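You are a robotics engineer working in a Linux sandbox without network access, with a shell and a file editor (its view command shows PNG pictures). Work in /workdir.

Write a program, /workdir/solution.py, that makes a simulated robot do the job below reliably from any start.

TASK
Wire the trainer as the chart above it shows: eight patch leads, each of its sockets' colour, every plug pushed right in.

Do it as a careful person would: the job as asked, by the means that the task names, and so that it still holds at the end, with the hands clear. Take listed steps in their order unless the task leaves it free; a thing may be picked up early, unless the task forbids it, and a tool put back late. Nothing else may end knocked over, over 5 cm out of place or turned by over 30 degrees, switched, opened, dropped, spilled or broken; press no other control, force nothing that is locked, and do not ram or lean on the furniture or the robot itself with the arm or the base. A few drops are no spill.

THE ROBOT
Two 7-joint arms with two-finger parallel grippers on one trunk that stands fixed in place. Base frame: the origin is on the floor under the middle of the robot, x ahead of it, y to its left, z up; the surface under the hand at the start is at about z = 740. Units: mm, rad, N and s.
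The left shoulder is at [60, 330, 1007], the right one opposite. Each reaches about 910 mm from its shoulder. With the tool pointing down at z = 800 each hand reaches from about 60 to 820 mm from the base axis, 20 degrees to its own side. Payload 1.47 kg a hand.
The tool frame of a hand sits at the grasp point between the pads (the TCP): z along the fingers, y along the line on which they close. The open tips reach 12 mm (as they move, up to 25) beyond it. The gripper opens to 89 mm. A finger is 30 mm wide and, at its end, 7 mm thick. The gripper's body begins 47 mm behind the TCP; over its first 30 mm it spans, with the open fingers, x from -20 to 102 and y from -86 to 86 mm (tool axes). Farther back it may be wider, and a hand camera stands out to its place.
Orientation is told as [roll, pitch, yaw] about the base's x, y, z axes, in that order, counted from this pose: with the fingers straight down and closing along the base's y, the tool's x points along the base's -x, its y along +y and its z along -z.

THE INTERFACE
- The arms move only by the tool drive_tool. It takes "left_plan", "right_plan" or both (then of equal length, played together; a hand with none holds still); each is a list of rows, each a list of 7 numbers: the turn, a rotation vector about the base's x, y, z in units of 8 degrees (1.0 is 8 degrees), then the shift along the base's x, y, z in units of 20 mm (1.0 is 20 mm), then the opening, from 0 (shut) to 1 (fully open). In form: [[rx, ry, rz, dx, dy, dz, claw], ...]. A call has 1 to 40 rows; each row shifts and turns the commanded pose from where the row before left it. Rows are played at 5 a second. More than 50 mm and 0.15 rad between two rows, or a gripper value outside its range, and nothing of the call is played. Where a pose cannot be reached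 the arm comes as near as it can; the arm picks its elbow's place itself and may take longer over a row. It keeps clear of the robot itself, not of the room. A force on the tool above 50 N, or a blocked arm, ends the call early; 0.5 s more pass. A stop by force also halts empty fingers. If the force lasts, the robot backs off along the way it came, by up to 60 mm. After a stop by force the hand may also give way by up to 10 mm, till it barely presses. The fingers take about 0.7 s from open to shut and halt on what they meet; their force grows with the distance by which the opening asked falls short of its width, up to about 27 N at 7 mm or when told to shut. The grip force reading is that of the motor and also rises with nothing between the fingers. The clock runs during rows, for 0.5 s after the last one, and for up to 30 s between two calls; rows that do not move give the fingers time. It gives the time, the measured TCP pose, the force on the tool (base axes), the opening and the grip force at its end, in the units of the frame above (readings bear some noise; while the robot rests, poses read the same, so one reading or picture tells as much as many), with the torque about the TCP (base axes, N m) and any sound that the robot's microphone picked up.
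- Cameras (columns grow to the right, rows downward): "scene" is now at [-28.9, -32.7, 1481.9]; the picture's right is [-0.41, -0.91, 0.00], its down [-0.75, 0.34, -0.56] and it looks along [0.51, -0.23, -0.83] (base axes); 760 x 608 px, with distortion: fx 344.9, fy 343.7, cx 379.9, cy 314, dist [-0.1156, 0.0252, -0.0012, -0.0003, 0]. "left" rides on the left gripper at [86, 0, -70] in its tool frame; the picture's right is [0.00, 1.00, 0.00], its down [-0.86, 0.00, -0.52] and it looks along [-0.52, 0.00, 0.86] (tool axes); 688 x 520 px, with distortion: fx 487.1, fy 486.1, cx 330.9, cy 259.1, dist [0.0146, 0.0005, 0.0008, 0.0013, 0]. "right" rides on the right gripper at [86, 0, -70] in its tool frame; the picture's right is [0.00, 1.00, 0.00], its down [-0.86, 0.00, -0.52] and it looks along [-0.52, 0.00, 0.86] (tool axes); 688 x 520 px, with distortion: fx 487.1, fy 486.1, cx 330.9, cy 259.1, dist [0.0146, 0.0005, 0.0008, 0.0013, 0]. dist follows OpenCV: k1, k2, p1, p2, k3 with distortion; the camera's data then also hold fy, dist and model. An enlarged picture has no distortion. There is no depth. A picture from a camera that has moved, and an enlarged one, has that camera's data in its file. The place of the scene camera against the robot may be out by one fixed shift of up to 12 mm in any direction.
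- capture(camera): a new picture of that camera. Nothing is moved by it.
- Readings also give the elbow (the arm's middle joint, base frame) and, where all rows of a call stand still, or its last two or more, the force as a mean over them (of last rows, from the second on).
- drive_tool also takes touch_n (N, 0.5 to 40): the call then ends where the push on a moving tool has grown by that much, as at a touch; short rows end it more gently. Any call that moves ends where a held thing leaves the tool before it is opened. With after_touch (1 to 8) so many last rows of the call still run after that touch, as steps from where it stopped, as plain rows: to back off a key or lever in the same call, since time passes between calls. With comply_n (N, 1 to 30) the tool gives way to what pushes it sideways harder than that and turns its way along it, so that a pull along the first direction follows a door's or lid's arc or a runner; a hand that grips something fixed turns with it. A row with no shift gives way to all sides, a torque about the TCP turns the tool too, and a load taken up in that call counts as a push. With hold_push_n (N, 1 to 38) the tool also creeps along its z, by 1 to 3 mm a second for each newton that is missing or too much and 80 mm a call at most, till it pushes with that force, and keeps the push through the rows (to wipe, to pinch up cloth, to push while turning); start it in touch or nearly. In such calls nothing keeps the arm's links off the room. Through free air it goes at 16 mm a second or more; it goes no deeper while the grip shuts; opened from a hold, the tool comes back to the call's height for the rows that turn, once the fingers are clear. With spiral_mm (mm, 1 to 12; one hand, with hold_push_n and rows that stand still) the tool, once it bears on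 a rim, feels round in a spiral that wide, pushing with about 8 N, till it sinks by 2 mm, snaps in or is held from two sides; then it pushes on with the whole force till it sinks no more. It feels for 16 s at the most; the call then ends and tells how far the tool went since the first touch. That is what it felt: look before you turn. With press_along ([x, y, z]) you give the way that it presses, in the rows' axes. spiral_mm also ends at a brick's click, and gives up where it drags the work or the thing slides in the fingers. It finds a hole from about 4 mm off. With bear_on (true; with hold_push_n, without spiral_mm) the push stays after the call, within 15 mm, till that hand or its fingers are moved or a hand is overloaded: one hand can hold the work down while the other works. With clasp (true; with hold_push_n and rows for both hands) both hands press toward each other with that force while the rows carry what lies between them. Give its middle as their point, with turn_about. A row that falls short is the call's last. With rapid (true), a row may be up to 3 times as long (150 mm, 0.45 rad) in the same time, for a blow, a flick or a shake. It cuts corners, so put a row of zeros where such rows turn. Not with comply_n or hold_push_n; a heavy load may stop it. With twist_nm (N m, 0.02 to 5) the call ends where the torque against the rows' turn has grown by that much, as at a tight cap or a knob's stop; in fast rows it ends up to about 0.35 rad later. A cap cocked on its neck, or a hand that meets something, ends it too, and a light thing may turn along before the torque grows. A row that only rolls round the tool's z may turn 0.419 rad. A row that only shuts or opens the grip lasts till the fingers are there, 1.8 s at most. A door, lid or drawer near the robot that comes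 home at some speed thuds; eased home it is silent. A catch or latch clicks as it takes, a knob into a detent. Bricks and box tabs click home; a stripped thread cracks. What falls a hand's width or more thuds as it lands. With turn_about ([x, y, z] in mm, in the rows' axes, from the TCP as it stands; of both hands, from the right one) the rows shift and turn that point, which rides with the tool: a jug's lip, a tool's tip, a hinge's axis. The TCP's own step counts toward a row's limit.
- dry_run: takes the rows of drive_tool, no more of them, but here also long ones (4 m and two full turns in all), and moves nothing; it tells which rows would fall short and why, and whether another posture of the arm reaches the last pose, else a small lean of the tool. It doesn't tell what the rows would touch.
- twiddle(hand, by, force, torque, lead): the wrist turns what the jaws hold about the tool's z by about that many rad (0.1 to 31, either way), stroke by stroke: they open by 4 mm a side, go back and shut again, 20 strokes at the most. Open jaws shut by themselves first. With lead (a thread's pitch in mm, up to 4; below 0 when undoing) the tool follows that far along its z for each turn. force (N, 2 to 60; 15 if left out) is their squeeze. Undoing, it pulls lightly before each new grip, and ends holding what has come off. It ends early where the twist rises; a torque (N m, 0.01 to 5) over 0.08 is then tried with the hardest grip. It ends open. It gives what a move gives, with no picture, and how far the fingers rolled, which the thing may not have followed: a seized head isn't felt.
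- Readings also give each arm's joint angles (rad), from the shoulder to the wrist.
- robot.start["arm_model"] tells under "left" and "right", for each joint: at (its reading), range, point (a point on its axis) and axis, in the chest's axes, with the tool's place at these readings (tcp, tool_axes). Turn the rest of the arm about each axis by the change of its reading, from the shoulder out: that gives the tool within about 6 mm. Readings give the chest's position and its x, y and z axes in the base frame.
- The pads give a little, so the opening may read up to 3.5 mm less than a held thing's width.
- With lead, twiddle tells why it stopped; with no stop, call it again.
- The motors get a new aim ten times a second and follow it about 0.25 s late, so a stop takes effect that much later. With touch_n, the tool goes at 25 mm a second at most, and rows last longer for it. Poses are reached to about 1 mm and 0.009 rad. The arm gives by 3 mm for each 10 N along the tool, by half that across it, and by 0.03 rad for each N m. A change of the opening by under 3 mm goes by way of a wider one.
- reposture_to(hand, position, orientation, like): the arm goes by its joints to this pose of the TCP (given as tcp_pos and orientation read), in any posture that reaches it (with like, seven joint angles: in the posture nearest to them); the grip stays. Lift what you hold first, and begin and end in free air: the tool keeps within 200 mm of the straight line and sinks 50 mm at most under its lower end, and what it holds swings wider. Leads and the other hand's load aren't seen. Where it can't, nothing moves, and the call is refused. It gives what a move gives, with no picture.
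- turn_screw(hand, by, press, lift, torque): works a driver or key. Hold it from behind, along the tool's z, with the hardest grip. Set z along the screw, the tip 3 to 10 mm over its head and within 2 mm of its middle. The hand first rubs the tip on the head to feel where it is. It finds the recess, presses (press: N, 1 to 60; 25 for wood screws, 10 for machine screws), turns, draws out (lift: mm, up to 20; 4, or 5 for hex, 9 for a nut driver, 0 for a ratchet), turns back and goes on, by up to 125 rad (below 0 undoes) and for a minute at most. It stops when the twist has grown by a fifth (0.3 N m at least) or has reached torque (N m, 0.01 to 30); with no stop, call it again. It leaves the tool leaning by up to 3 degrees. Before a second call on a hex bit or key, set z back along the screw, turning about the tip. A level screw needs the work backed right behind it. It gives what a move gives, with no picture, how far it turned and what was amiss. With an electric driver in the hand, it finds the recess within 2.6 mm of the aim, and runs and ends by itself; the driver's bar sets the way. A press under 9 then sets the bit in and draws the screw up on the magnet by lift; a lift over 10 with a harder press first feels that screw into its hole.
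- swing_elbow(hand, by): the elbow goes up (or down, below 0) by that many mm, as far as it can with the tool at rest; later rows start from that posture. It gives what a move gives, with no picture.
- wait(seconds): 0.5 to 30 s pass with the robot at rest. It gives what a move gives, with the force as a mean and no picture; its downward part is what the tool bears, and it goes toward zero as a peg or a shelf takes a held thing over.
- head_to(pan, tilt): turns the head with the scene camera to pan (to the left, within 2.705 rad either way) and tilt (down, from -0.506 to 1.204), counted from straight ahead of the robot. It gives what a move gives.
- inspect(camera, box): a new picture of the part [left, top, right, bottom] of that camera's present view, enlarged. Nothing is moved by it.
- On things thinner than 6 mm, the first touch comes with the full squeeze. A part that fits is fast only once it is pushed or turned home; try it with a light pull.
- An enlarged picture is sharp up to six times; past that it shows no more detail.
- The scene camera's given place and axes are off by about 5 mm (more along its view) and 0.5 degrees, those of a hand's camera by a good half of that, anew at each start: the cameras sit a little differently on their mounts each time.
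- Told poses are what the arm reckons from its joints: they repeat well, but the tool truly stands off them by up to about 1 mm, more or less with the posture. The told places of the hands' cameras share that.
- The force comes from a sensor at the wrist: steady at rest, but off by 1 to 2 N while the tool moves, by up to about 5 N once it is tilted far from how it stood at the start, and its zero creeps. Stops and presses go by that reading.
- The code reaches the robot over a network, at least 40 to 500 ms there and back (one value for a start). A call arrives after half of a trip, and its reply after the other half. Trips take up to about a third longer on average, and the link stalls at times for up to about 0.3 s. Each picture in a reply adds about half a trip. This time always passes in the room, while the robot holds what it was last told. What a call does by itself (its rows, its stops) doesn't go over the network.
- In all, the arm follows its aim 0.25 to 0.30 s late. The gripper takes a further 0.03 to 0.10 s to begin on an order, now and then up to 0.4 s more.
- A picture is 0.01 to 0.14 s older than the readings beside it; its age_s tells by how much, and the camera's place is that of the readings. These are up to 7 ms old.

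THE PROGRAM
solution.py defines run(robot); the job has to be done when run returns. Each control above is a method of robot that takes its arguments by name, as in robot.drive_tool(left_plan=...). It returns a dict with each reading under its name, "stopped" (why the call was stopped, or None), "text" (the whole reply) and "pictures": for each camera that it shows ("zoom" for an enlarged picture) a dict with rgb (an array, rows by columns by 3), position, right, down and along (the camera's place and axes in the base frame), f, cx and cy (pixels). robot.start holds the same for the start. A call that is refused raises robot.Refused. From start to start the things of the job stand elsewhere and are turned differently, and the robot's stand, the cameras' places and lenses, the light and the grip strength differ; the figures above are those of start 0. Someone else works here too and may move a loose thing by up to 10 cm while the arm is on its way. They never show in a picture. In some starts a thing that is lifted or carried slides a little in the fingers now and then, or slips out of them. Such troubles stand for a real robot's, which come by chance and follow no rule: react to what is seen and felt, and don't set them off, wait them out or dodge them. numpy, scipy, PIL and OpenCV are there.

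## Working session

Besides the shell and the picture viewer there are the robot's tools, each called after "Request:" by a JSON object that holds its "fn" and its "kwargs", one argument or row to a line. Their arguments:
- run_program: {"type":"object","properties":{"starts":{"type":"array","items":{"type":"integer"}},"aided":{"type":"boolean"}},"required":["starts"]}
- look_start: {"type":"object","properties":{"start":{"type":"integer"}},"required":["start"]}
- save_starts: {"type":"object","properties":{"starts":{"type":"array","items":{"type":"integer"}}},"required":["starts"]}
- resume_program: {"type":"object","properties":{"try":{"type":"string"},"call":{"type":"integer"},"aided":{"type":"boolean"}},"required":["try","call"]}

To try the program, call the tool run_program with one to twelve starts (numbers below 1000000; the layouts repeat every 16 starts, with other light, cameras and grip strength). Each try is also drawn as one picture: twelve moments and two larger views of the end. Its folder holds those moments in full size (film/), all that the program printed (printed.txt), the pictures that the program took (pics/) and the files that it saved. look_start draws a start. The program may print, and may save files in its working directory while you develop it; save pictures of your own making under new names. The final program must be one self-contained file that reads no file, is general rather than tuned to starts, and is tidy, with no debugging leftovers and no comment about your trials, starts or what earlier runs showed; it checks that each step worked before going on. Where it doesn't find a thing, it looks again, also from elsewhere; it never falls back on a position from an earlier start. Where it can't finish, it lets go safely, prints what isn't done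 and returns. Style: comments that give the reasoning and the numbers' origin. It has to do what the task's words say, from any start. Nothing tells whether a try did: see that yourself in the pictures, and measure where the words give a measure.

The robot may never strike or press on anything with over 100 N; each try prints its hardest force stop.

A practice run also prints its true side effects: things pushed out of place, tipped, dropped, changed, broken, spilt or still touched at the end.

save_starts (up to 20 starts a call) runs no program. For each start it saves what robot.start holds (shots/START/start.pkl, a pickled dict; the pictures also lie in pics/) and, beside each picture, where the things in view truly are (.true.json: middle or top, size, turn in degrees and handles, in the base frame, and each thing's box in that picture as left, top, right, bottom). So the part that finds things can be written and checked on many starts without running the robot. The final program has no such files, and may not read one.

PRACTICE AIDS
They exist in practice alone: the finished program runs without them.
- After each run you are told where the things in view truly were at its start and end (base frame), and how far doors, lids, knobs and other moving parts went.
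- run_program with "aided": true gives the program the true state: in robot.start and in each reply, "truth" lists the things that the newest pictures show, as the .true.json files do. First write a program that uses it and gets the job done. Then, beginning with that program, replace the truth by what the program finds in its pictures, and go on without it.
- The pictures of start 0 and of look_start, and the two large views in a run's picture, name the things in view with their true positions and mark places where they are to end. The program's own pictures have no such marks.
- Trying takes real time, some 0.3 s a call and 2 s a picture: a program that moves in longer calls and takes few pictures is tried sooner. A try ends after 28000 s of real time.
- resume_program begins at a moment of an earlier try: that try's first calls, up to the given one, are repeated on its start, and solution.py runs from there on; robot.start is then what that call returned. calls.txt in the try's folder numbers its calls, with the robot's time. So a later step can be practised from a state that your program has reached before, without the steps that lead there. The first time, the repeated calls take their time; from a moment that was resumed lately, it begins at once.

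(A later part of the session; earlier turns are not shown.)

```bash
cd /workdir && cat src/45_plugs.py
```

```text
class Plug:
    """A plug: its colour, the middle of its body's front face and the way its pin points."""

    def __init__(self, colour, face, pin, outline=1.0):
        self.colour, self.face, self.pin = colour, np.array(face, float), unit(pin)
        self.outline = outline      # share of its outline that the picture showed clearly
        self.crowding = 0.0

    def at(self, behind):
        return self.face - np.multiply.outer(behind, self.pin)

    def rims(self):
        """Points on the rims of body and cone; the plug's outline is their hull."""
        t = np.linspace(0, 2 * np.pi, 20, endpoint=False)[:, None]
        side = unit(np.cross(self.pin, [0.01, 0.02, 1]))
        ring = np.cos(t) * side + np.sin(t) * np.cross(side, self.pin)
        return np.vstack([self.at(0) + BODY_R * ring, self.at(BODY_LEN) + BODY_R * ring,
                          self.at(PLUG_LEN) + TAIL_R * ring])


def fit_plug(view, place, x, spread, reaches=(3.5, 2.0, 1.5)):
    """Fit the outline of the plug place(x) to its colour's edges. x is held to its first value
    within `spread`; `reaches` (mm) is how far edges are sought in each round. Returns x and the plug."""
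    first = x = np.array(x, float)
    plug = place(x)
    chance = view.colours()[plug.colour]
    scale = view.K[0, 0] / ((plug.at(15) - view.eye) @ view.axes[:, 2])      # pixels to the mm
    for reach in reaches:
        uv = view.project(place(x).rims())
        hull = cv2.convexHull(uv.astype(np.float32), returnPoints=False)[:, 0]
        sides = uv[np.roll(hull, -1)] - uv[hull]
        ends = np.r_[0, np.cumsum(np.linalg.norm(sides, axis=1))]
        along = (np.arange(80) + 0.5) / 80 * ends[-1]
        k = np.searchsorted(ends, along) - 1
        share = ((along - ends[k]) / (ends[k + 1] - ends[k]))[:, None]

        def outline(x):
            uv = view.project(place(x).rims())
            return uv[hull[k]] * (1 - share) + uv[np.roll(hull, -1)[k]] * share

        spots = outline(x)
        normal = unit(sides[k][:, ::-1] * [1, -1])
        normal *= np.sign(((spots - spots.mean(0)) * normal).sum(1))[:, None]
        t = np.linspace(-1, 1, 29) * max(reach * scale, 3.0)
        profile = cv2.remap(chance, *(spots[:, None] + t[:, None] * normal[:, None]).astype(np.float32)
                            .transpose(2, 0, 1), cv2.INTER_LINEAR)
        # Only stretches with the colour inside and none outside count: the cord, or another
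        # plug of the same colour, spoils the rest.
        clean = (profile[:, :3].min(1) > 0.55) & (profile[:, -3:].max(1) < 0.35)
        edge = t[0] + (t[1] - t[0]) * (np.clip(2 * profile - 0.5, 0, 1).sum(1) - 0.5)
        found = spots + edge[:, None] * normal

        def misfit(v):
            # The last unknown widens the outline all round, as blur does to a patch of colour.
            off = (((outline(v[:-1]) - found) * normal).sum(1) + v[-1]) / max(0.4 * scale, 0.7)
            return np.r_[off * clean, (v[:-1] - first) / spread, v[-1] / 0.5]

        fit = least_squares(misfit, np.r_[x, 0], loss="soft_l1", max_nfev=12)
        x = fit.x[:-1]
    plug = place(x)
    plug.outline = (clean & (np.abs(fit.fun[:80]) < 2)).mean()
    return x, plug


def hull_mask(view, solids):
    """The pixels covered by convex solids, each given by its corners."""
    mask = np.zeros(view.rgb.shape[:2], np.uint8)
    for corners in solids:
        corners = corners[(corners - view.eye) @ view.axes[:, 2] > 5]
        if len(corners) > 2:
            cv2.fillConvexPoly(mask, cv2.convexHull(view.project(corners).astype(np.int32)), 1)
    return mask


def hidden_mask(view, bench, plugged):
    """Where a picture doesn't show the bench top: trainer, plugs in it, chart and own fingers."""
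    profile = [(BOX_FRONT, 0), (BOX_FRONT, 23), (68, BOX_TOP), (BOX_BACK, BOX_TOP), (BOX_BACK, 0)]
    solids = [bench.point([(x, y, z) for x, z in profile for y in np.linspace(-BOX_SIDE, BOX_SIDE, 9)]),
              bench.point([CHART_FOOT + u * CHART_UP + [0, y, 0] for u in np.linspace(0, 330, 9)
                           for y in np.linspace(-CHART_SIDE, CHART_SIDE, 9)])]
    solids += [bench.point(Plug(None, SOCKETS[s], -FACE_N).rims()) for s in plugged]
    return hull_mask(view, solids + view.fingers)


def lying_plugs(view, bench, plugged=(), colours=COLOURS):
    """The plugs that lie on the bench in a picture."""
    x, y = np.meshgrid(np.arange(BENCH_FRONT - 40, BENCH_BACK, 1.0), np.arange(-650, 650, 1.0), indexing="ij")
    plane = bench.point(np.stack([x, y, np.full_like(x, BODY_R)], -1))
    uv = view.project(plane).astype(np.float32)
    free = 1 - hidden_mask(view, bench, plugged)
    # Points of a plug seen from above (mm behind its face, mm to the side): body and cone, and
    # round about it. What differs between its two ends tells which way it points.
    body = [(a, s) for a in range(2, 31, 4) for s in (-4, 0, 4)]
    rear = [(a, s) for a in (34, 37) for s in (-2, 2)] + [(a, 0) for a in (40, 43, 46)]
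    around = [(a, s) for a in range(3, 31, 5) for s in (-11, 11)]
    bare = [(-6, s) for s in (-4, 0, 4)] + [(-9, 0), (-12, 0)] + [(a, s) for a in (41, 45) for s in (-7, 7)]
    points = np.array(body + rear + around + bare, float) - [BODY_LEN / 2, 0]
    weights = np.concatenate([[w / len(p)] * len(p) for p, w in ((body, 0.7), (rear, 0.3), (around, -0.3), (bare, -0.3))])
    angles = np.radians(np.arange(0, 360, 7.5))
    ways = np.column_stack([np.cos(angles), np.sin(angles)])
    offsets = np.rint(-points[:, :1] * ways[:, None] + points[:, 1:] * ways[:, None, ::-1] * [-1, 1]).astype(int)
    plugs = []
    for colour in colours:
        flat = cv2.remap(view.colours()[colour] * free, uv[..., 0], uv[..., 1], cv2.INTER_LINEAR)
        thick = cv2.blur(flat, (7, 7)) > 0.7        # a cord alone is too thin for this
        cells = np.argwhere(thick[::2, ::2]) * 2
        if not 0 < len(cells) < 20000:
            continue
        flat = np.pad(flat, 45)
        score = np.array([flat[cells[:, :1] + o[:, 0] + 45, cells[:, 1:] + o[:, 1] + 45] @ weights for o in offsets])
        best, taken = score.max(0), []
        for k in np.argsort(-best):
            if best[k] < 0.6:
                break
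            middle = plane[tuple(cells[k])]
            if any(np.linalg.norm(p.at(np.arange(-4, 44, 3.0)) - middle, axis=1).min() < 9.5 for p in taken):
                continue

            def place(v):
                pin = bench.way([np.cos(v[2]), np.sin(v[2]), 0])
                return Plug(colour, middle + [v[0], v[1], 0] + pin * BODY_LEN / 2, pin)

            taken.append(fit_plug(view, place, [0, 0, angles[score[:, k].argmax()]], [3, 3, 0.15])[1])
        plugs += [p for p in taken if p.outline > 0.4]
    return plugs


def tied_to(view, plug, others):
    """For each of the other plugs, whether its colour runs on to it from a plug in the picture."""
    if not others:
        return []
    # Grown by about 4 mm, a cord is still in one piece where another one crosses it.
    grow = int(4 * view.K[0, 0] / np.linalg.norm(plug.face - view.eye)) * 2 + 1
    parts = ndimage.label(cv2.dilate((view.colours()[plug.colour] > 0.4).astype(np.uint8), np.ones((grow, grow))))[0]
    labels = [set(parts[hull_mask(view, [p.rims()]) > 0]) - {0} for p in [plug] + others]
    return [int(bool(labels[0] & own)) for own in labels[1:]]


def gripped_plug(view, pose, likely):
    """How a plug sits in the fingers (tool axes), or None if it can't be made out. `likely` gives
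    its place along its own axis, which the camera can't tell, as it sees the plug nearly end-on.

    Two arcs show on the hand's side: the rim of the body's face, as the first sharp edge beyond the
    body, and the end of the tail, which is lighter than the cone below it."""
    back, side = np.cross(likely.pin, [0, 1, 0]), np.array([0, 1.0, 0])
    image = cv2.GaussianBlur(view.rgb.astype(np.float32), (0, 0), 0.8)
    shifts, asides, t = np.arange(-10, 10, 0.1), np.arange(-1.5, 1.6, 0.25), np.linspace(-0.9, 0.9, 15)[:, None]

    def arcs(behind, radius):
        points = (likely.at(behind) + radius * (np.cos(t) * back + np.sin(t) * side)
                  + shifts[:, None, None, None] * back + asides[:, None, None] * side)
        return view.sample(image, pose[0] + points.reshape(len(shifts), -1, 3) @ pose[1].T).reshape(points.shape)

    def step(values, reach):
        return np.roll(values, -reach, 0) - np.roll(values, reach, 0)

    rim = np.percentile(np.linalg.norm(step(arcs(0, BODY_R), 4), axis=3), 35, axis=2)[5:-5].max(1)
    peaks = np.flatnonzero((rim == ndimage.maximum_filter1d(rim, 15)) & (rim > max(22, 0.3 * rim.max())))
    if not len(peaks):
        return None
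    front = shifts[5 + peaks[0]]
    light = np.log(arcs(PLUG_LEN, TAIL_R).max(3) + 10).mean(2)
    # Taking off the broad change leaves the sharp one, without the shading of the cone.
    end = (step(light, 9) / 3 - step(light, 3))[10:-10].max(1)
    end *= np.exp(-((shifts[10:-10] + 0.5 * front) / 7) ** 2)
    rear = shifts[10 + end.argmax()] if end.max() > 0.02 else 0.0
    DEV_log("gripped", "front %.1f (%.0f) rear %.1f (%.3f)" % (front, rim[peaks[0]], rear, end.max()))  # DEV
    face = likely.face + front * back
    return Plug(likely.colour, face, face - likely.at(PLUG_LEN) - rear * back)
```

```bash
cd /workdir && cat src/50_rig.py src/55_plans.py
```

```text
class Setback(Exception):
    """A step didn't work. The job then gets clear, looks again and goes on from what it finds."""


class Rig:
    """The robot's controls, in terms of poses (position, axes) and postures."""

    def __init__(self, robot):
        self.robot, self.now = robot, dict(robot.start)
        self.arms = {h: Arm(robot.start, h) for h in HANDS}
        self.claw = {h: float(np.clip(self.width(h) / FULL_OPEN, 0, 1)) for h in HANDS}
        self.aim = {h: self.pose(h) for h in HANDS}     # the commanded poses, from which rows count
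        self.parked = set()
        self.bench = None
        self.loops = []         # middles of the plugged leads' cords, which free travel keeps off
        self.rng = np.random.default_rng(2)
        self.mounts = {}
        for hand in HANDS:
            picture = self.picture(hand)
            self.mounts[hand] = Mount(picture, self.pose(hand))
            self.mounts[hand].learn(picture, self.width(hand))

    def call(self, name, **args):
        reply = getattr(self.robot, name)(**args)
        self.now.update(reply)
        DEV_call(self, name, args, reply)  # DEV
        return reply

    def pose(self, hand):
        return (np.array(self.now[hand + "_tcp_pos"], float),
                Rotation.from_euler("xyz", self.now[hand + "_orientation"]).as_matrix() @ TOOL_DOWN)

    def joints(self, hand):
        return np.array(self.now[hand + "_joint angles"], float)

    def width(self, hand):
        return self.now[hand + "_grip_width"]

    def force(self, hand):
        return np.array(self.now[hand + "_ft_force"], float)

    def picture(self, camera):
        return self.call("capture", camera=camera)["pictures"][camera]

    def look(self, hand):
        picture, mount = self.picture(hand), self.mounts[hand]
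        if not mount.known and self.width(hand) > FULL_OPEN - 3:
            mount.learn(picture, self.width(hand))
        return mount.view(picture, self.pose(hand), self.width(hand))

    def zoom(self, box):
        return View(self.call("inspect", camera="scene", box=[int(b) for b in box])["pictures"]["zoom"])

    def drive(self, hand, poses, speed=150.0, opening=None, rest=0, **options):
        """Move the tool along straight lines through the poses, at about `speed` mm/s.
        Returns False if the move was stopped."""
        if opening is not None:
            self.claw[hand] = float(np.clip(opening / FULL_OPEN, 0, 1))
        path = [self.aim[hand]]
        for goal in poses:
            path += line_of_poses(path[-1], goal, min(speed / 5, 45), min(speed / 1100 + 0.02, 0.14))
        path += path[-1:] * rest
        for part in (path[k:k + 41] for k in range(0, len(path) - 1, 40)):
            rows = [[*(Rotation.from_matrix(b[1] @ a[1].T).as_rotvec(degrees=True) / 8).tolist(),
                     *((b[0] - a[0]) / 20).tolist(), self.claw[hand]] for a, b in zip(part, part[1:])]
            reply = self.call("drive_tool", **{hand + "_plan": rows}, **options)
            self.aim[hand] = part[-1]
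            if "on the row's line" in reply["text"]:
                # After a touch the commanded pose stays on the way, as far along as the tool got.
                fine = part[:1] + [p for a, b in zip(part, part[1:]) for p in line_of_poses(a, b, 0.2)]
                self.aim[hand] = min(fine, key=lambda p: np.linalg.norm(p[0] - self.pose(hand)[0]))
            elif reply["stopped"] or "now the measured" in reply["text"]:
                self.aim[hand] = self.pose(hand)
            DEV_err(self, hand)  # DEV
            if reply["stopped"]:
                return False
        return True

    def grip(self, hand, opening):
        self.drive(hand, [], opening=opening, rest=1)

    def heard(self, sound):
        return any(line.startswith("heard") and sound in line for line in self.now["text"].splitlines())

    def reposture(self, hand, q):
        """Go to a posture by the joints. False if the robot refuses."""
        position, axes = self.arms[hand].pose(q)
        try:
            reply = self.call("reposture_to", hand=hand, position=position.tolist(), like=list(map(float, q)),
                              orientation=Rotation.from_matrix(axes @ TOOL_DOWN).as_euler("xyz").tolist())
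        except self.robot.Refused as refusal:
            DEV_log("refused", refusal)  # DEV
            return False
        self.aim[hand] = self.pose(hand) if reply["stopped"] else (position, axes)
        DEV_err(self, hand)  # DEV
        if reply["stopped"]:
            raise Setback("the %s arm was stopped: %s" % (hand, reply["stopped"]))
        return True

    def gaps(self, hand, Q, travelling=False):
        """Clearance of the links and of the hand. A plan for later leaves out an arm that will be
        parked by then, and the cords, between which the fingers have to work."""
        centres, radii = self.arms[OTHER[hand]].bulk(self.joints(OTHER[hand]))
        if travelling:
            centres, radii = np.vstack([centres] + self.loops), np.r_[radii, [60.0] * len(self.loops)]
        return self.arms[hand].clearance(Q, self.bench, (centres, radii) if travelling or OTHER[hand] in self.parked else None)

    def posture_cost(self, hand, Q, hand_gap):
        links, tool = self.gaps(hand, Q)
        cost = self.arms[hand].strain(Q) + np.clip(40 - links, 0, None) / 15
        return np.where((links > 8) & (tool > hand_gap), cost, np.inf)

    def chains(self, hand, poses, hand_gap=4.0, seeds=None, keep=14):
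        """Ways to carry the tool along straight lines through the poses, as postures at each
        (ways x poses x 7), and their costs. They are sought from the first pose on."""
        arm = self.arms[hand]
        Q = arm.postures(poses[0], self.joints(hand)) if seeds is None else np.array(seeds)
        none = np.zeros((0, len(poses), 7)), np.zeros(0)
        if not len(Q):
            return none
        cost = self.posture_cost(hand, Q, hand_gap) if seeds is None else np.zeros(len(Q))
        chosen = []
        for k in np.argsort(cost):
            if np.isfinite(cost[k]) and all(np.abs(Q[k] - Q[j]).max() > 0.3 for j in chosen):
                chosen.append(k)
        ways, cost = Q[chosen[:keep], None], cost[chosen[:keep]]
        for a, b in zip(poses, poses[1:]):
            if not len(ways):
                return none
            steps, good = arm.follow(ways[:, -1], line_of_poses(a, b, 35, 0.2))
            along = self.posture_cost(hand, steps.reshape(-1, 7), hand_gap).reshape(steps.shape[:2])
            cost = np.maximum(cost, along.max(0))
            good &= np.isfinite(cost)
            ways, cost = np.concatenate([ways, steps[-1][:, None]], 1)[good], cost[good]
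        return ways, cost

    def effort(self, hand, Q):
        """A cost for the way from the present posture: the big joints count most."""
        return np.linalg.norm((Q - self.joints(hand)) * [1, 1, 0.8, 0.8, 0.5, 0.5, 0.35], axis=-1)

    def route(self, hand, goal, allowed=None):
        """Postures to pass on the way to `goal`, each reached by turning all joints evenly.
        allowed(positions, axes) may rule out poses of the tool. None if no way is found."""
        arm, start = self.arms[hand], self.joints(hand)
        links, tool = self.gaps(hand, np.array([start, goal]), True)
        need_links, need_tool = min(15, links.min() - 3), min(35, tool.min() - 3)

        def clear(A, B):
            n = int(np.abs(B - A).max() / 0.12) + 3
            Q = (A + (B - A) * np.linspace(0, 1, n)[:, None, None]).reshape(-1, 7)
            links, tool = self.gaps(hand, Q, True)
            ok = (links > need_links) & (tool > need_tool)
            if allowed:
                ok &= allowed(*arm.chain(Q)[:2])
            return ok.reshape(n, -1).all(0)

        if clear(start[None], goal[None])[0]:
            return [goal]
        for spread in (0.2, 0.35, 0.6, 0.6, 1.0, 1.0):
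            # Postures strewn about the straight way; one, or two in turn, are tried as a detour.
            share = self.rng.uniform(0.1, 0.9, (400, 1))
            via = np.clip(start + (goal - start) * share + self.rng.normal(size=(400, 7)) * spread,
                          arm.limits[:, 0] + 0.15, arm.limits[:, 1] - 0.15)
            via = via[clear(via, via)]
            via = via[np.argsort(np.linalg.norm(via - start, axis=1) + np.linalg.norm(via - goal, axis=1))[:60]]
            if not len(via):
                continue
            first, last = clear(start[None], via), clear(via, goal[None])
            if (first & last).any():
                return [via[(first & last).argmax()], goal]
            pairs = np.array([(a, b) for a in via[first][:10] for b in via[last][:10]])
            if len(pairs):
                linked = clear(pairs[:, 0], pairs[:, 1])
                if linked.any():
                    return [*pairs[linked.argmax()], goal]
        return None

    def travel(self, hand, goals, costs, allowed=None):
        """Go through free air to the best of these postures that has a way to it.
        Returns its index, or None."""
        for k in np.argsort(costs + 0.7 * self.effort(hand, goals))[:4]:
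            stops = self.route(hand, goals[k], allowed)
            if stops is not None and all(self.leg(hand, q) for q in stops):
                return k
        return None

    def leg(self, hand, q, splits=2):
        """reposture_to strays from an even turn of the joints where that takes the tool 200 mm
        off the straight line or 50 mm under it, so such a leg is halved."""
        start = self.joints(hand)
        if np.abs(q - start).max() < 0.02:
            return True
        path = self.arms[hand].chain(np.linspace(start, q, 11))[0]
        stray = np.linalg.norm(path - np.linspace(path[0], path[-1], 11), axis=1).max()
        if stray < 170 and path[:, 2].min() > path[[0, -1], 2].min() - 40 and self.reposture(hand, q):
            return np.abs(self.joints(hand) - q).max() < 0.6
        return splits > 0 and self.leg(hand, (self.joints(hand) + q) / 2, splits - 1) and self.leg(hand, q, splits - 1)

    def reach(self, hand, options):
        """Travel to the best of [(pose, cost)] in free air."""
        goals, costs = np.zeros((0, 7)), np.zeros(0)
        for pose, extra in sorted(options, key=lambda o: o[1]):
            if len(goals) and (costs + 0.7 * self.effort(hand, goals)).min() < extra + 0.7:
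                break
            ways, cost = self.chains(hand, [pose], 30, keep=5)
            if len(ways):
                clear = np.minimum(*self.gaps(hand, ways[:, 0], True)) > 8
                goals, costs = np.vstack([goals, ways[clear, 0]]), np.r_[costs, cost[clear] + extra]
        return self.travel(hand, goals, costs) is not None

    def look_at(self, hand, target, distance, tilts=(15, 30, 45), swing=20):
        """A picture of a point from above, tilted toward the wall by one of `tilts`, or None."""
        mount, options = self.mounts[hand], []
        for tilt, turned in itertools.product(tilts, (0, -swing, swing, -2 * swing, 2 * swing)):
            way = turn(UP, turned) @ self.bench.way([1, 0, 0])
            along = np.sin(np.radians(tilt)) * way - np.cos(np.radians(tilt)) * UP
            right = np.cross(UP, way)
            axes = np.column_stack([right, np.cross(along, right), along]) @ mount.axes.T
            options.append(((target - along * distance - axes @ mount.eye, axes),
                            abs(tilt - tilts[0]) / 20 + abs(turned) / 25))
        return self.look(hand) if self.reach(hand, options) else None


# The fingers meet a plug at 60 degrees: steeper, the gripper would touch the trainer's face when
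# the plug is in; flatter, the camera would touch the bench when it is picked up.
SLANT = 60.0
GRIP_BEHIND = 19.0      # the fingertip's middle behind the plug's face: 6 mm spare at the socket
OPEN, RELEASE = 26.0, 17.0      # openings that fit between a lead's plugs, and between sockets
CROWDED = 30.0          # square mm of other leads under the fingers: about a third of a crossing cord
HANG = 287.0            # from a held plug's tail down to the other pin's tip, with the cord hanging


def grasp_pose(plug, bench, slant=SLANT, twist=0.0):
    """The tool's pose round a lying plug, with the lowest corner of its pads on the bench."""
    axes = turn(UP, twist) @ hold_frame(plug.pin * [1, 1, 0], UP, slant)
    tip = plug.at(GRIP_BEHIND)
    tip[2] = bench.origin[2] + PAD_CORNER[0] * abs(axes[2, 0])
    return tip - PAD_CORNER[2] * axes[:, 2], axes


def hover_pose(grasp):
    """From here the camera sees the plug ahead of the fingertips."""
    return grasp[0] + 16 * UP - 80 * grasp[1][:, 2], grasp[1]


def shifted(pose, shift):
    return pose[0] + shift, pose[1]


def as_held(plug, pose):
    """A plug in the axes of the tool."""
    return Plug(plug.colour, (plug.face - pose[0]) @ pose[1], plug.pin @ pose[1])


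def usual_hold(colour, slant=SLANT):
    plug = Plug(colour, BODY_R * UP, [1, 0, 0])
    return as_held(plug, grasp_pose(plug, Bench(np.zeros(3), 0), slant))


def slant_of(held):
    return np.degrees(np.arctan2(-held.pin[0], held.pin[2]))


def pin_pose(held, tip, pin, back):
    """The tool's pose that puts the held plug's pin tip at a point, pointing along `pin`."""
    axes = hold_frame(pin, back, slant_of(held))
    return tip - axes @ held.at(-PIN_LEN), axes


class WayIn:
    """How a hand comes to a socket: it leans over the face toward `back`, which is
    `azimuth` degrees from up the slope toward the left."""

    def __init__(self, bench, hand, socket, azimuth):
        self.hand, self.socket, self.azimuth = hand, socket, azimuth
        self.hole, self.out = bench.point(SOCKETS[socket]), bench.way(FACE_N)
        self.back = bench.way(turn(FACE_N, azimuth) @ FACE_UP)
        self.aside = np.cross(self.out, self.back)

    def pose(self, held, out, back=0.0, aside=0.0):
        """The tool's pose with the pin's tip so many mm from the socket's mouth."""
        return pin_pose(held, self.hole + out * self.out + back * self.back + aside * self.aside,
                        -self.out, self.back)

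    def standoff(self, held, aside=0.0):
        """Here the camera sees the socket past the plug, and bare face behind the plug."""
        return self.pose(held, 25, 42, aside + (0 if self.socket < 8 else -8 * np.sign(self.azimuth)))

    def way_out(self, pose):
        """Back along the fingers to where the plug can be seen, then clear of the cords."""
        seen = shifted(pose, -55 * pose[1][:, 2])
        return [seen, shifted(seen, 35 * self.back + 35 * self.out + 45 * UP)]

    def in_and_out(self, held):
        seated = self.pose(held, -PIN_LEN)
        return [self.standoff(held), seated, *self.way_out(seated)]

    def room(self, bench, plugged):
        """How far the opening fingers stay from the plugs in other sockets."""
        if not plugged:
            return np.inf
        heights = np.arange(0, PLUG_LEN + 1, 3.0)
        position, axes = self.pose(usual_hold(None), -PIN_LEN)
        x, y, z = ((bench.point(SOCKETS[list(plugged), None] + heights[:, None] * FACE_N) - position) @ axes).T
        # Half the gripper's width along the tool, from pictures: pad, finger, its joint, knuckles.
        half = RELEASE / 2 + np.interp(z, [-47, -30, -20, -16, 7, 9], [42, 20, 20, 13.5, 13.5, 7])
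        gaps = np.array([np.abs(x) - np.where(z > -47, 15, 20), np.abs(y) - half, z - PAD_CORNER[2]])
        radius = np.interp(heights, [BODY_LEN, PLUG_LEN], [BODY_R, TAIL_R])[:, None]
        return (np.linalg.norm(np.maximum(gaps, 0), axis=0) - radius).min()


class Litter:
    """What the newest pictures showed lying on the bench: a map for each colour, and the plugs."""

    CELL = 2.0

    def __init__(self):
        self.corner = np.array([BENCH_FRONT - 30, -660.0])
        x, y = np.meshgrid(np.arange(self.corner[0], BENCH_BACK, self.CELL),
                           np.arange(self.corner[1], -self.corner[1], self.CELL), indexing="ij")
        self.cells = np.stack([x, y, np.full_like(x, 3.0)], -1)
        self.maps = {colour: np.zeros(x.shape, bool) for colour in COLOURS}
        self.plugs = []

    def note(self, view, bench, plugged):
        """Take in a picture. Returns the plugs that it shows."""
        free = 1 - hidden_mask(view, bench, plugged)
        free[[0, -1]] = free[:, [0, -1]] = 0
        plane = bench.point(self.cells)
        seen = (view.sample(free, plane) > 0) & (np.linalg.norm(plane - view.eye, axis=2) < 700)
        for colour, chance in view.colours().items():
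            self.maps[colour][seen] = view.sample(chance, plane)[seen] > 0.25
        found = lying_plugs(view, bench, plugged)
        for plug in found:
            plug.crowding = crowding(view, bench, plug)
        self.plugs = found + [p for p in self.plugs
                              if not seen[self.index(bench, p.at(np.array([-5, 20, 45])))].all()
                              and all(np.linalg.norm(p.at(15) - q.at(15)) > 12 for q in found)]
        return found

    def index(self, bench, points):
        k = np.rint((bench.local(points)[..., :2] - self.corner) / self.CELL).astype(int)
        return tuple(np.moveaxis(np.clip(k, 0, np.array(self.cells.shape[:2]) - 1), -1, 0))

    def joined(self, bench, plug):
        """The cells, and the other plugs, that its colour runs on to from a plug."""
        # Grown by a cell or two, a cord is still in one piece where another one crosses it.
        parts = ndimage.label(ndimage.binary_dilation(self.maps[plug.colour], iterations=2))[0]
        mine = np.isin(parts, parts[self.index(bench, plug.at(np.arange(5, 40, 5)))]) & (parts > 0)
        return mine, [p for p in self.plugs if p.colour == plug.colour and mine[self.index(bench, p.at(15))]
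                      and np.linalg.norm(p.at(15) - plug.at(15)) > 12]

    def remove_lead(self, bench, plug):
        cells, others = self.joined(bench, plug)
        if len(others) < 2:
            self.maps[plug.colour] &= ~cells
        gone = sorted(others, key=lambda p: np.linalg.norm(p.face - plug.face))[:1]
        self.plugs = [p for p in self.plugs if p not in gone and np.linalg.norm(p.at(15) - plug.at(15)) > 12]

    def room(self, colours=COLOURS):
        """For each cell, the distance to the nearest lead."""
        return cv2.distanceTransform(1 - np.any([self.maps[c] for c in colours], axis=0).astype(np.uint8),
                                     cv2.DIST_L2, 3).clip(0, 500) * self.CELL


def crowding(view, bench, plug):
    """About how many square mm of other leads lie on a plug or where the fingers come down."""
    own = cv2.dilate(hull_mask(view, [plug.rims()]), np.ones((3, 3), np.uint8),
                     iterations=int(np.ceil(1.5 * view.K[0, 0] / np.linalg.norm(plug.face - view.eye))))
    other = np.max([chance * (1 - own) if colour == plug.colour else chance
                    for colour, chance in view.colours().items()], axis=0)
    behind, aside = np.arange(6.0, 39), np.arange(-21.0, 22)
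    points = plug.at(behind)[:, None] + aside[:, None] * np.cross(UP, plug.pin) - 3 * UP
    # Ahead of their lowest corners the fingers slope up over a cord that lies flat.
    return float(view.sample(other, points).sum(1) @ np.where(behind > 24, 1.0, 0.4))
```

```bash
cd /workdir && sed -n 1,330p src/60_job.py
```

```text
class Job:
    """Each lead is lifted by one plug, which goes into the lower socket; on the way there its other
    plug is laid in front of the trainer, from where it is taken to the upper socket. So one hand is
    enough for a lead, and the two take turns."""

    def __init__(self, robot):
        self.rig = Rig(robot)
        self.litter = Litter()
        self.colours, self.pairs = [None] * 16, None
        self.plugged = set()        # sockets that have their plug
        self.laid = {}              # socket: where its lead's free plug is expected
        self.held = None            # the plug last gripped, in the tool's axes
        self.near = {}              # hand: the bench frame as its camera last saw it from close by

    @property
    def bench(self):
        return self.rig.bench

    # ---- finding the trainer and reading the chart ----

    def wide_views(self):
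        """Pictures in which to seek the trainer, from more and more places."""
        rig = self.rig
        view = View(rig.robot.start["pictures"]["scene"])
        middle = [*view.size * 0.25, *view.size * 0.75]
        yield view
        yield rig.zoom(middle)
        for hand in HANDS:
            yield rig.look(hand)
        for hand in HANDS:
            # The hands start high over the bench, and may be what hides it.
            rig.drive(hand, [shifted(rig.pose(hand), [-30, 130 * SIDE[hand], 20])])
            yield rig.look(hand)
        yield rig.zoom(middle)
        for tilt in (0.9, 0.6):
            for pan in (0.0, 0.45, -0.45, 0.9, -0.9):
                rig.call("head_to", pan=pan, tilt=tilt)
                yield rig.zoom(middle)

    def note_colours(self, view, bench):
        self.colours = [new or old for old, new in zip(self.colours, socket_colours(view, bench))]

    def find_bench(self):
        """Find the trainer roughly, then to a millimetre with a hand's camera."""
        rig = self.rig
        rough = next((b for b in (find_trainer(v, BENCH_Z) for v in self.wide_views()) if b), None)
        if rough is None:
            raise Setback("the trainer isn't in sight")
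        rig.bench = Bench([*rough.origin[:2], BENCH_Z], rough.yaw)
        first = HANDS[int(rough.origin[1] < 0)]
        for (distance, aside), hand in itertools.product(((420, 30), (470, 70)), (first, OTHER[first])):
            self.begin(hand)
            view = rig.look_at(hand, self.bench.point([-60, aside * SIDE[hand], 50]), distance, (30, 15, 45), 40)
            bench = view and find_trainer(view, BENCH_Z)
            if bench:
                self.note_colours(view, bench)
                rig.bench = refit_bench(bench, [(view, ring_pixels(view, bench, self.colours))])
                self.litter.note(view, self.bench, ())
                DEV_log("bench", self.bench.origin, np.degrees(self.bench.yaw))  # DEV
                return
        raise Setback("no hand's camera could make out the sockets")

    def scene_view(self, corners):
        """An enlarged picture of these bench-frame points, with the head turned to them."""
        rig, corners = self.rig, self.bench.point(corners)
        way = corners.mean(0) - View(rig.robot.start["pictures"]["scene"]).eye
        rig.call("head_to", pan=float(np.arctan2(way[1], way[0])),
                 tilt=float(min(1.2, np.arctan2(-way[2], np.hypot(*way[:2])))))
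        view = View(rig.picture("scene"))
        uv = view.project(corners)
        return rig.zoom([*np.maximum(uv.min(0) - 8, 0), *np.minimum(uv.max(0) + 8, view.size)])

    def learn_chart(self):
        for hand in HANDS:
            self.park(hand)
        corners = [(x, y, z) for x, z in ((BOX_FRONT, 20), (BENCH_BACK, 440)) for y in (-CHART_SIDE, CHART_SIDE)]
        for hand in (None,) + HANDS:
            if hand is None:
                view = self.scene_view(corners)
                # The scene camera's place is too uncertain to go by the bench frame of the hands.
                bench = find_trainer(view, BENCH_Z) or self.bench
            else:
                self.begin(hand)
                view = self.rig.look_at(hand, self.bench.point(CHART_FOOT + 90 * CHART_UP), 500, (60, 50, 70))
                bench = self.bench
            if view:
                self.note_colours(view, bench)
                self.pairs = read_chart(view, bench, self.colours)
                if self.pairs:
                    return
        raise Setback("the chart can't be read")

    # ---- taking turns ----

    def park(self, hand):
        """Put a hand high up at its own side, out of the other one's way and out of the picture."""
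        if hand not in self.rig.parked and self.rig.reach(hand, [
                ((self.bench.point([x, y * SIDE[hand], 350]), TOOL_DOWN), (560 - y) / 80 + abs(x + 150) / 150)
                for x in (-60, -150, -260) for y in (560, 490, 420)]):
            self.rig.parked.add(hand)

    def begin(self, hand):
        self.park(OTHER[hand])
        self.rig.parked.discard(hand)

    def at_work(self):
        """The hands, the one that is out first."""
        return sorted(HANDS, key=lambda h: h in self.rig.parked)

    def go(self, hand, poses, speed=150.0, **options):
        """Drive through the poses, and make sure that the tool got there."""
        rig = self.rig
        if not rig.drive(hand, poses, speed, **options):
            raise Setback("the %s hand was stopped: %s" % (hand, rig.now["stopped"]))
        position, axes = rig.pose(hand)
        if np.linalg.norm(position - poses[-1][0]) > 6 or angle_between(axes, poses[-1][1]) > 0.06:
            raise Setback("the %s hand fell short of its pose" % hand)

    def holding(self, hand):
        """A plug's 13 mm read as about 12 between the pads."""
        return self.rig.claw[hand] == 0 and self.rig.width(hand) > 9

    def check_hold(self, hand):
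        if not self.holding(hand):
            raise Setback("the %s plug slipped out of the fingers" % self.held.colour)

    # ---- plugs on the bench ----

    def survey(self, hand, spot, distance=440, **options):
        """Look at a part of the bench. Returns the picture and the plugs that lie there."""
        view = self.rig.look_at(hand, self.bench.point([*spot, 0]), distance, **options)
        found = self.litter.note(view, self.bench, self.plugged) if view else []
        DEV_log("survey", np.round(spot), " ".join("%s(%d,%d) %.2f c%d" % (p.colour[0], *self.bench.local(p.face)[:2], p.outline, p.crowding) for p in found))  # DEV
        return view, found

    def ways_to_take(self, hand, plug, onward, **style):
        """Postures (over the plug, round it, then at the poses onward(grasp)) and their costs."""
        grasp = grasp_pose(plug, self.bench, **style)
        return self.rig.chains(hand, [hover_pose(grasp), grasp, *onward(grasp)], 2.0)

    def take(self, hand, plug, ways, costs, crowd_limit=np.inf, **style):
        """Pick up a lying plug, after a last look from just over it. Returns it as it lay."""
        rig = self.rig
        self.begin(hand)
        opening = OPEN + 0.6 * abs(style.get("twist", 0))
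        if abs(rig.width(hand) - opening) > 3:
            rig.grip(hand, opening)
        if rig.travel(hand, ways[:, 0], costs) is None:
            raise Setback("no way to the %s plug" % plug.colour)
        view = rig.look(hand)
        near = [p for p in lying_plugs(view, self.bench, self.plugged, [plug.colour])
                if np.linalg.norm(p.at(15) - plug.at(15)) < 18 and p.pin @ plug.pin > 0.9]
        if not near:
            raise Setback("the %s plug isn't where it was" % plug.colour)
        DEV_log("close look", near[0].face - plug.face, near[0].outline, "crowding", round(crowding(view, self.bench, near[0])))  # DEV
        plug = max(near, key=lambda p: p.outline)
        if crowding(view, self.bench, plug) > crowd_limit:
            raise Setback("another lead lies against the %s plug" % plug.colour)
        grasp = grasp_pose(plug, self.bench, **style)
        # The last 16 mm, a little more than a plug's height, are felt for.
        self.go(hand, [shifted(grasp, 16 * UP)], 110)
        touched = not rig.drive(hand, [shifted(grasp, -5 * UP)], 15, touch_n=2.0)
        DEV_log("touch", touched, rig.pose(hand)[0] - grasp[0])  # DEV
        if rig.pose(hand)[0][2] - grasp[0][2] > 5.5:
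            raise Setback("the fingers came down on something")
        rig.grip(hand, 0)
        if not self.holding(hand) or rig.width(hand) > 14.5:
            rig.grip(hand, opening)
            raise Setback("the fingers didn't close on the %s plug alone" % plug.colour)
        self.held = usual_hold(plug.colour, style.get("slant", SLANT))
        return plug

    def places(self, hand, colour, spots, pin):
        """Ways to lay a plug that now points along `pin` at one of the spots (x, y, cost), best first:
        little turned, clear of other leads, and pointing away from the hand's own side."""
        room, found = self.litter.room(), []
        inward = self.bench.way([0, -SIDE[hand], 0])
        for (x, y, cost), swing in itertools.product(spots, (0, -20, 20, -45, 45, -90, 90, 135, -135, 180)):
            place = Plug(colour, self.bench.point([x, y, BODY_R]), turn(UP, swing) @ (pin * [1, 1, 0]))
            clear = room[self.litter.index(self.bench, place.at(np.arange(-10, 50, 10)))].min()
            if self.bench.local(place.at(PLUG_LEN))[0] > BENCH_FRONT + 40:
                found.append((cost + abs(swing) / 60 + max(0, 30 - clear) / 5 + 2 * (1 - inward @ place.pin), place))
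        return [place for _, place in sorted(found, key=lambda p: p[0])]

    def spots_near(self, hand, point, least=0):
        """Spots beside the trainer, at least so far from a point; the nearest cost least."""
        here = self.bench.local(point)
        spots = [(x, y * SIDE[hand]) for x in range(-190, 60, 30) for y in range(130, 400, 30) if x < -125 or y > 230]
        return [(x, y, np.hypot(x - here[0], y - here[1]) / 80) for x, y in spots
                if np.hypot(x - here[0], y - here[1]) >= least]

    def spots_below(self, socket):
        """Spots in front of the trainer that a lead in this socket reaches with slack."""
        return [(x, SOCKETS[socket, 1] + y, abs(x + 170) / 40 + abs(abs(y) - 100) / 100)
                for x in (-150, -170, -190) for y in range(-150, 151, 30)]

    def put_down(self, hand, grasp):
        """Lower the held plug from just over this pose, let it go and back off."""
        rig = self.rig
        rig.drive(hand, [shifted(grasp, -3 * UP)], 20, touch_n=2.0)
        rig.grip(hand, OPEN)
        self.go(hand, [shifted(rig.aim[hand], 16 * UP), hover_pose(grasp)], 120)

    def move_plug(self, hand, plug, spots, usable):
        """Take a plug by any grip that reaches it, and lay it at the best of the spots at which
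        usable(plug) holds. Returns it as it was laid, or None if there is no way."""
        styles = sorted((abs(slant - 70) / 30 + abs(twist) / 12 + (slant > 90), slant, twist)
                        for slant in (60, 75, 90, 105, 120) for twist in (0, -15, 15, -30, 30))
        styles = list(itertools.islice((dict(slant=s, twist=t) for _, s, t in styles if self.ways_to_take(
            hand, plug, lambda g: [], slant=s, twist=t)[1].min(initial=np.inf) < 7), 4))
        places = filter(usable, self.places(hand, plug.colour, spots, plug.pin)[:40]) if styles else ()
        for place, style in ((p, s) for p in itertools.islice(places, 4) for s in styles):
            # Closing fingers turn the plug square to themselves, so the twist isn't put down with it.
            target = grasp_pose(place, self.bench, style["slant"])

            def onward(grasp):
                return [shifted(grasp, 50 * UP), shifted(target, 50 * UP), shifted(target, 16 * UP)]

            ways, costs = self.ways_to_take(hand, plug, onward, **style)
            if costs.min(initial=np.inf) < 7:
                DEV_log("move plug", plug.colour, self.bench.local(plug.face), "to", self.bench.local(place.face), place.pin, style, costs.min())  # DEV
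                self.take(hand, plug, ways, costs, **style)
                self.go(hand, onward(self.rig.aim[hand]), 120)
                self.put_down(hand, target)
                return place
        return None

    def set_aside(self, hand, socket):
        """Lay the held plug on the bench, under a socket. Returns it as it was laid."""
        rig, bench = self.rig, self.bench
        pose = rig.pose(hand)
        x, _, z = bench.local(pose[0])
        clear = [pose, shifted(pose, bench.way(30 * FACE_N)),
                 shifted(pose, bench.way([min(-20, -150 - x), 0, max(20, 190 - z)]))]
        pin = pose[1] @ self.held.pin
        for place in self.places(hand, self.held.colour, self.spots_below(socket), pin + 2 * pose[1][:, 2])[:60]:
            target = grasp_pose(place, bench)
            poses = clear + [shifted(target, 70 * UP), shifted(target, 22 * UP)]
            if len(rig.chains(hand, poses, 2.0, [rig.joints(hand)])[1]):
                self.go(hand, poses[1:], 100)
                self.put_down(hand, target)
                return place
        # The hand can't be turned to lay it flat: it lets go as low as it gets.
        rig.drive(hand, clear[1:], 100)
        rig.drive(hand, [shifted(clear[-1], -bench.local(clear[-1][0])[2] * UP)], 25, touch_n=3.0)
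        rig.grip(hand, OPEN)
        return Plug(self.held.colour, rig.pose(hand)[0], pin)

    def lift_poses(self, grasp, inward):
        """Straight up till the lead hangs free; toward the robot by `inward` if the reach is short."""
        return [shifted(grasp, 60 * UP), shifted(grasp, (HANG + 45) * UP + self.bench.way([-inward, 0, 0]))]

    def take_lead(self, hand, colour, then):
        """Find a lead of a colour and lift it by one plug. `then` are postures wanted afterwards."""
        side = SIDE[hand]
        self.begin(hand)
        for spot in ((-40, 290 * side), (60, 330 * side), (-150, 330 * side), (-130, 0), (-60, 520 * side), (-110, -230 * side)):
            found = [p for p in self.survey(hand, spot)[1] if p.colour == colour and p.outline > 0.62
                     and not self.belongs_to_plugged(p)]
            if not found:
                continue

            def trouble(plug):
                # A lead whose plugs are both free lies on top. Those near the sockets go first,
                # as that clears the strip where free plugs are laid.
                mates = sorted(self.litter.joined(self.bench, plug)[1], key=lambda p: np.linalg.norm(p.face - plug.face))
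                x, y = self.bench.local(plug.face)[:2]
                return (min(plug.crowding, 100) / 10 + sum(min(p.crowding, 60) / 25 for p in mates[:1])
                        + 6 * (1 - plug.outline) + abs(y) / 200 + max(0, x + 100) / 100)

            options = []
            for plug in sorted(found, key=trouble):
                if plug.crowding > CROWDED or options and trouble(plug) > min(o[0] for o in options):
                    continue
                for inward in (0, 70, 140):
                    ways, costs = self.ways_to_take(hand, plug, lambda g: self.lift_poses(g, inward))
                    if costs.min(initial=np.inf) < 6:
                        options.append((trouble(plug) + costs.min() / 2, plug, inward, ways, costs))
                        break
            if not options:
                self.bring_out(hand, sorted(found, key=trouble))
                raise Setback("a lead had to be moved first")
            _, plug, inward, ways, costs = min(options, key=lambda o: o[0])
            costs = costs + 0.5 * np.linalg.norm(ways[:, None, -1] - then, axis=2).min(1)
            plug = self.take(hand, plug, ways, costs, 1.5 * CROWDED)
            self.litter.remove_lead(self.bench, plug)
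            self.go(hand, self.lift_poses(self.rig.aim[hand], inward), 170)
            return
        raise Setback("no %s lead is in sight" % colour)

    def belongs_to_plugged(self, plug):
        return any(np.linalg.norm(plug.face - free.face) < 30 for socket, free in self.laid.items()
                   if free.colour == plug.colour and socket in self.plugged)

    def bring_out(self, hand, plugs):
        """None of these plugs can be taken by the usual grip: move one, or the lead that lies on it."""
        def moved(plug, least):
            return self.move_plug(hand, plug, self.spots_near(hand, plug.face, least), lambda place: self.ways_to_take(
                hand, place, lambda g: self.lift_poses(g, 0))[1].min(initial=np.inf) < 3)

        if any(plug.crowding <= CROWDED and moved(plug, 40) for plug in plugs):
            return
        near = self.litter.index(self.bench, np.array([
            p.at(np.arange(10, 40, 3))[:, None] + np.arange(-20, 21, 3)[:, None] * np.cross(UP, p.pin) for p in plugs]))
        for other in sorted(self.litter.plugs, key=lambda p: p.crowding):
            if other.crowding <= CROWDED and other not in plugs and self.litter.joined(self.bench, other)[0][near].any() \
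                    and moved(other, 170):
                return
        any(moved(plug, 80) for plug in plugs)

    # ---- sockets ----

    def way_in(self, socket, hand):
        """The best way for a hand into a socket, between the plugs already there, or None."""
        held, liked = usual_hold(None), (35 if socket < 8 else 80)
        options = []
        for azimuth in (90, 80, 70, 55, 47, 40, 33, 25, 15, 0, -20, -38, -75):
            way = WayIn(self.bench, hand, socket, azimuth * SIDE[hand])
            room = way.room(self.bench, self.plugged - {socket})
            if room > (2.5 if socket < 8 else -1):
                options.append((abs(azimuth - liked) / 20 + max(0, 8 - room) / 4, way))
        best = (np.inf, None)
        for cost, way in sorted(options, key=lambda o: o[0]):
            if cost < best[0]:
                costs = self.rig.chains(hand, way.in_and_out(held), 2.0)[1]
                best = min(best, (cost + costs.min(initial=np.inf), way), key=lambda o: o[0])
        DEV_log("way in", socket, hand, round(best[0], 1), best[1] and best[1].azimuth)  # DEV
        return best[1] if best[0] < 9 else None

    def ways_in(self, socket, first):
```

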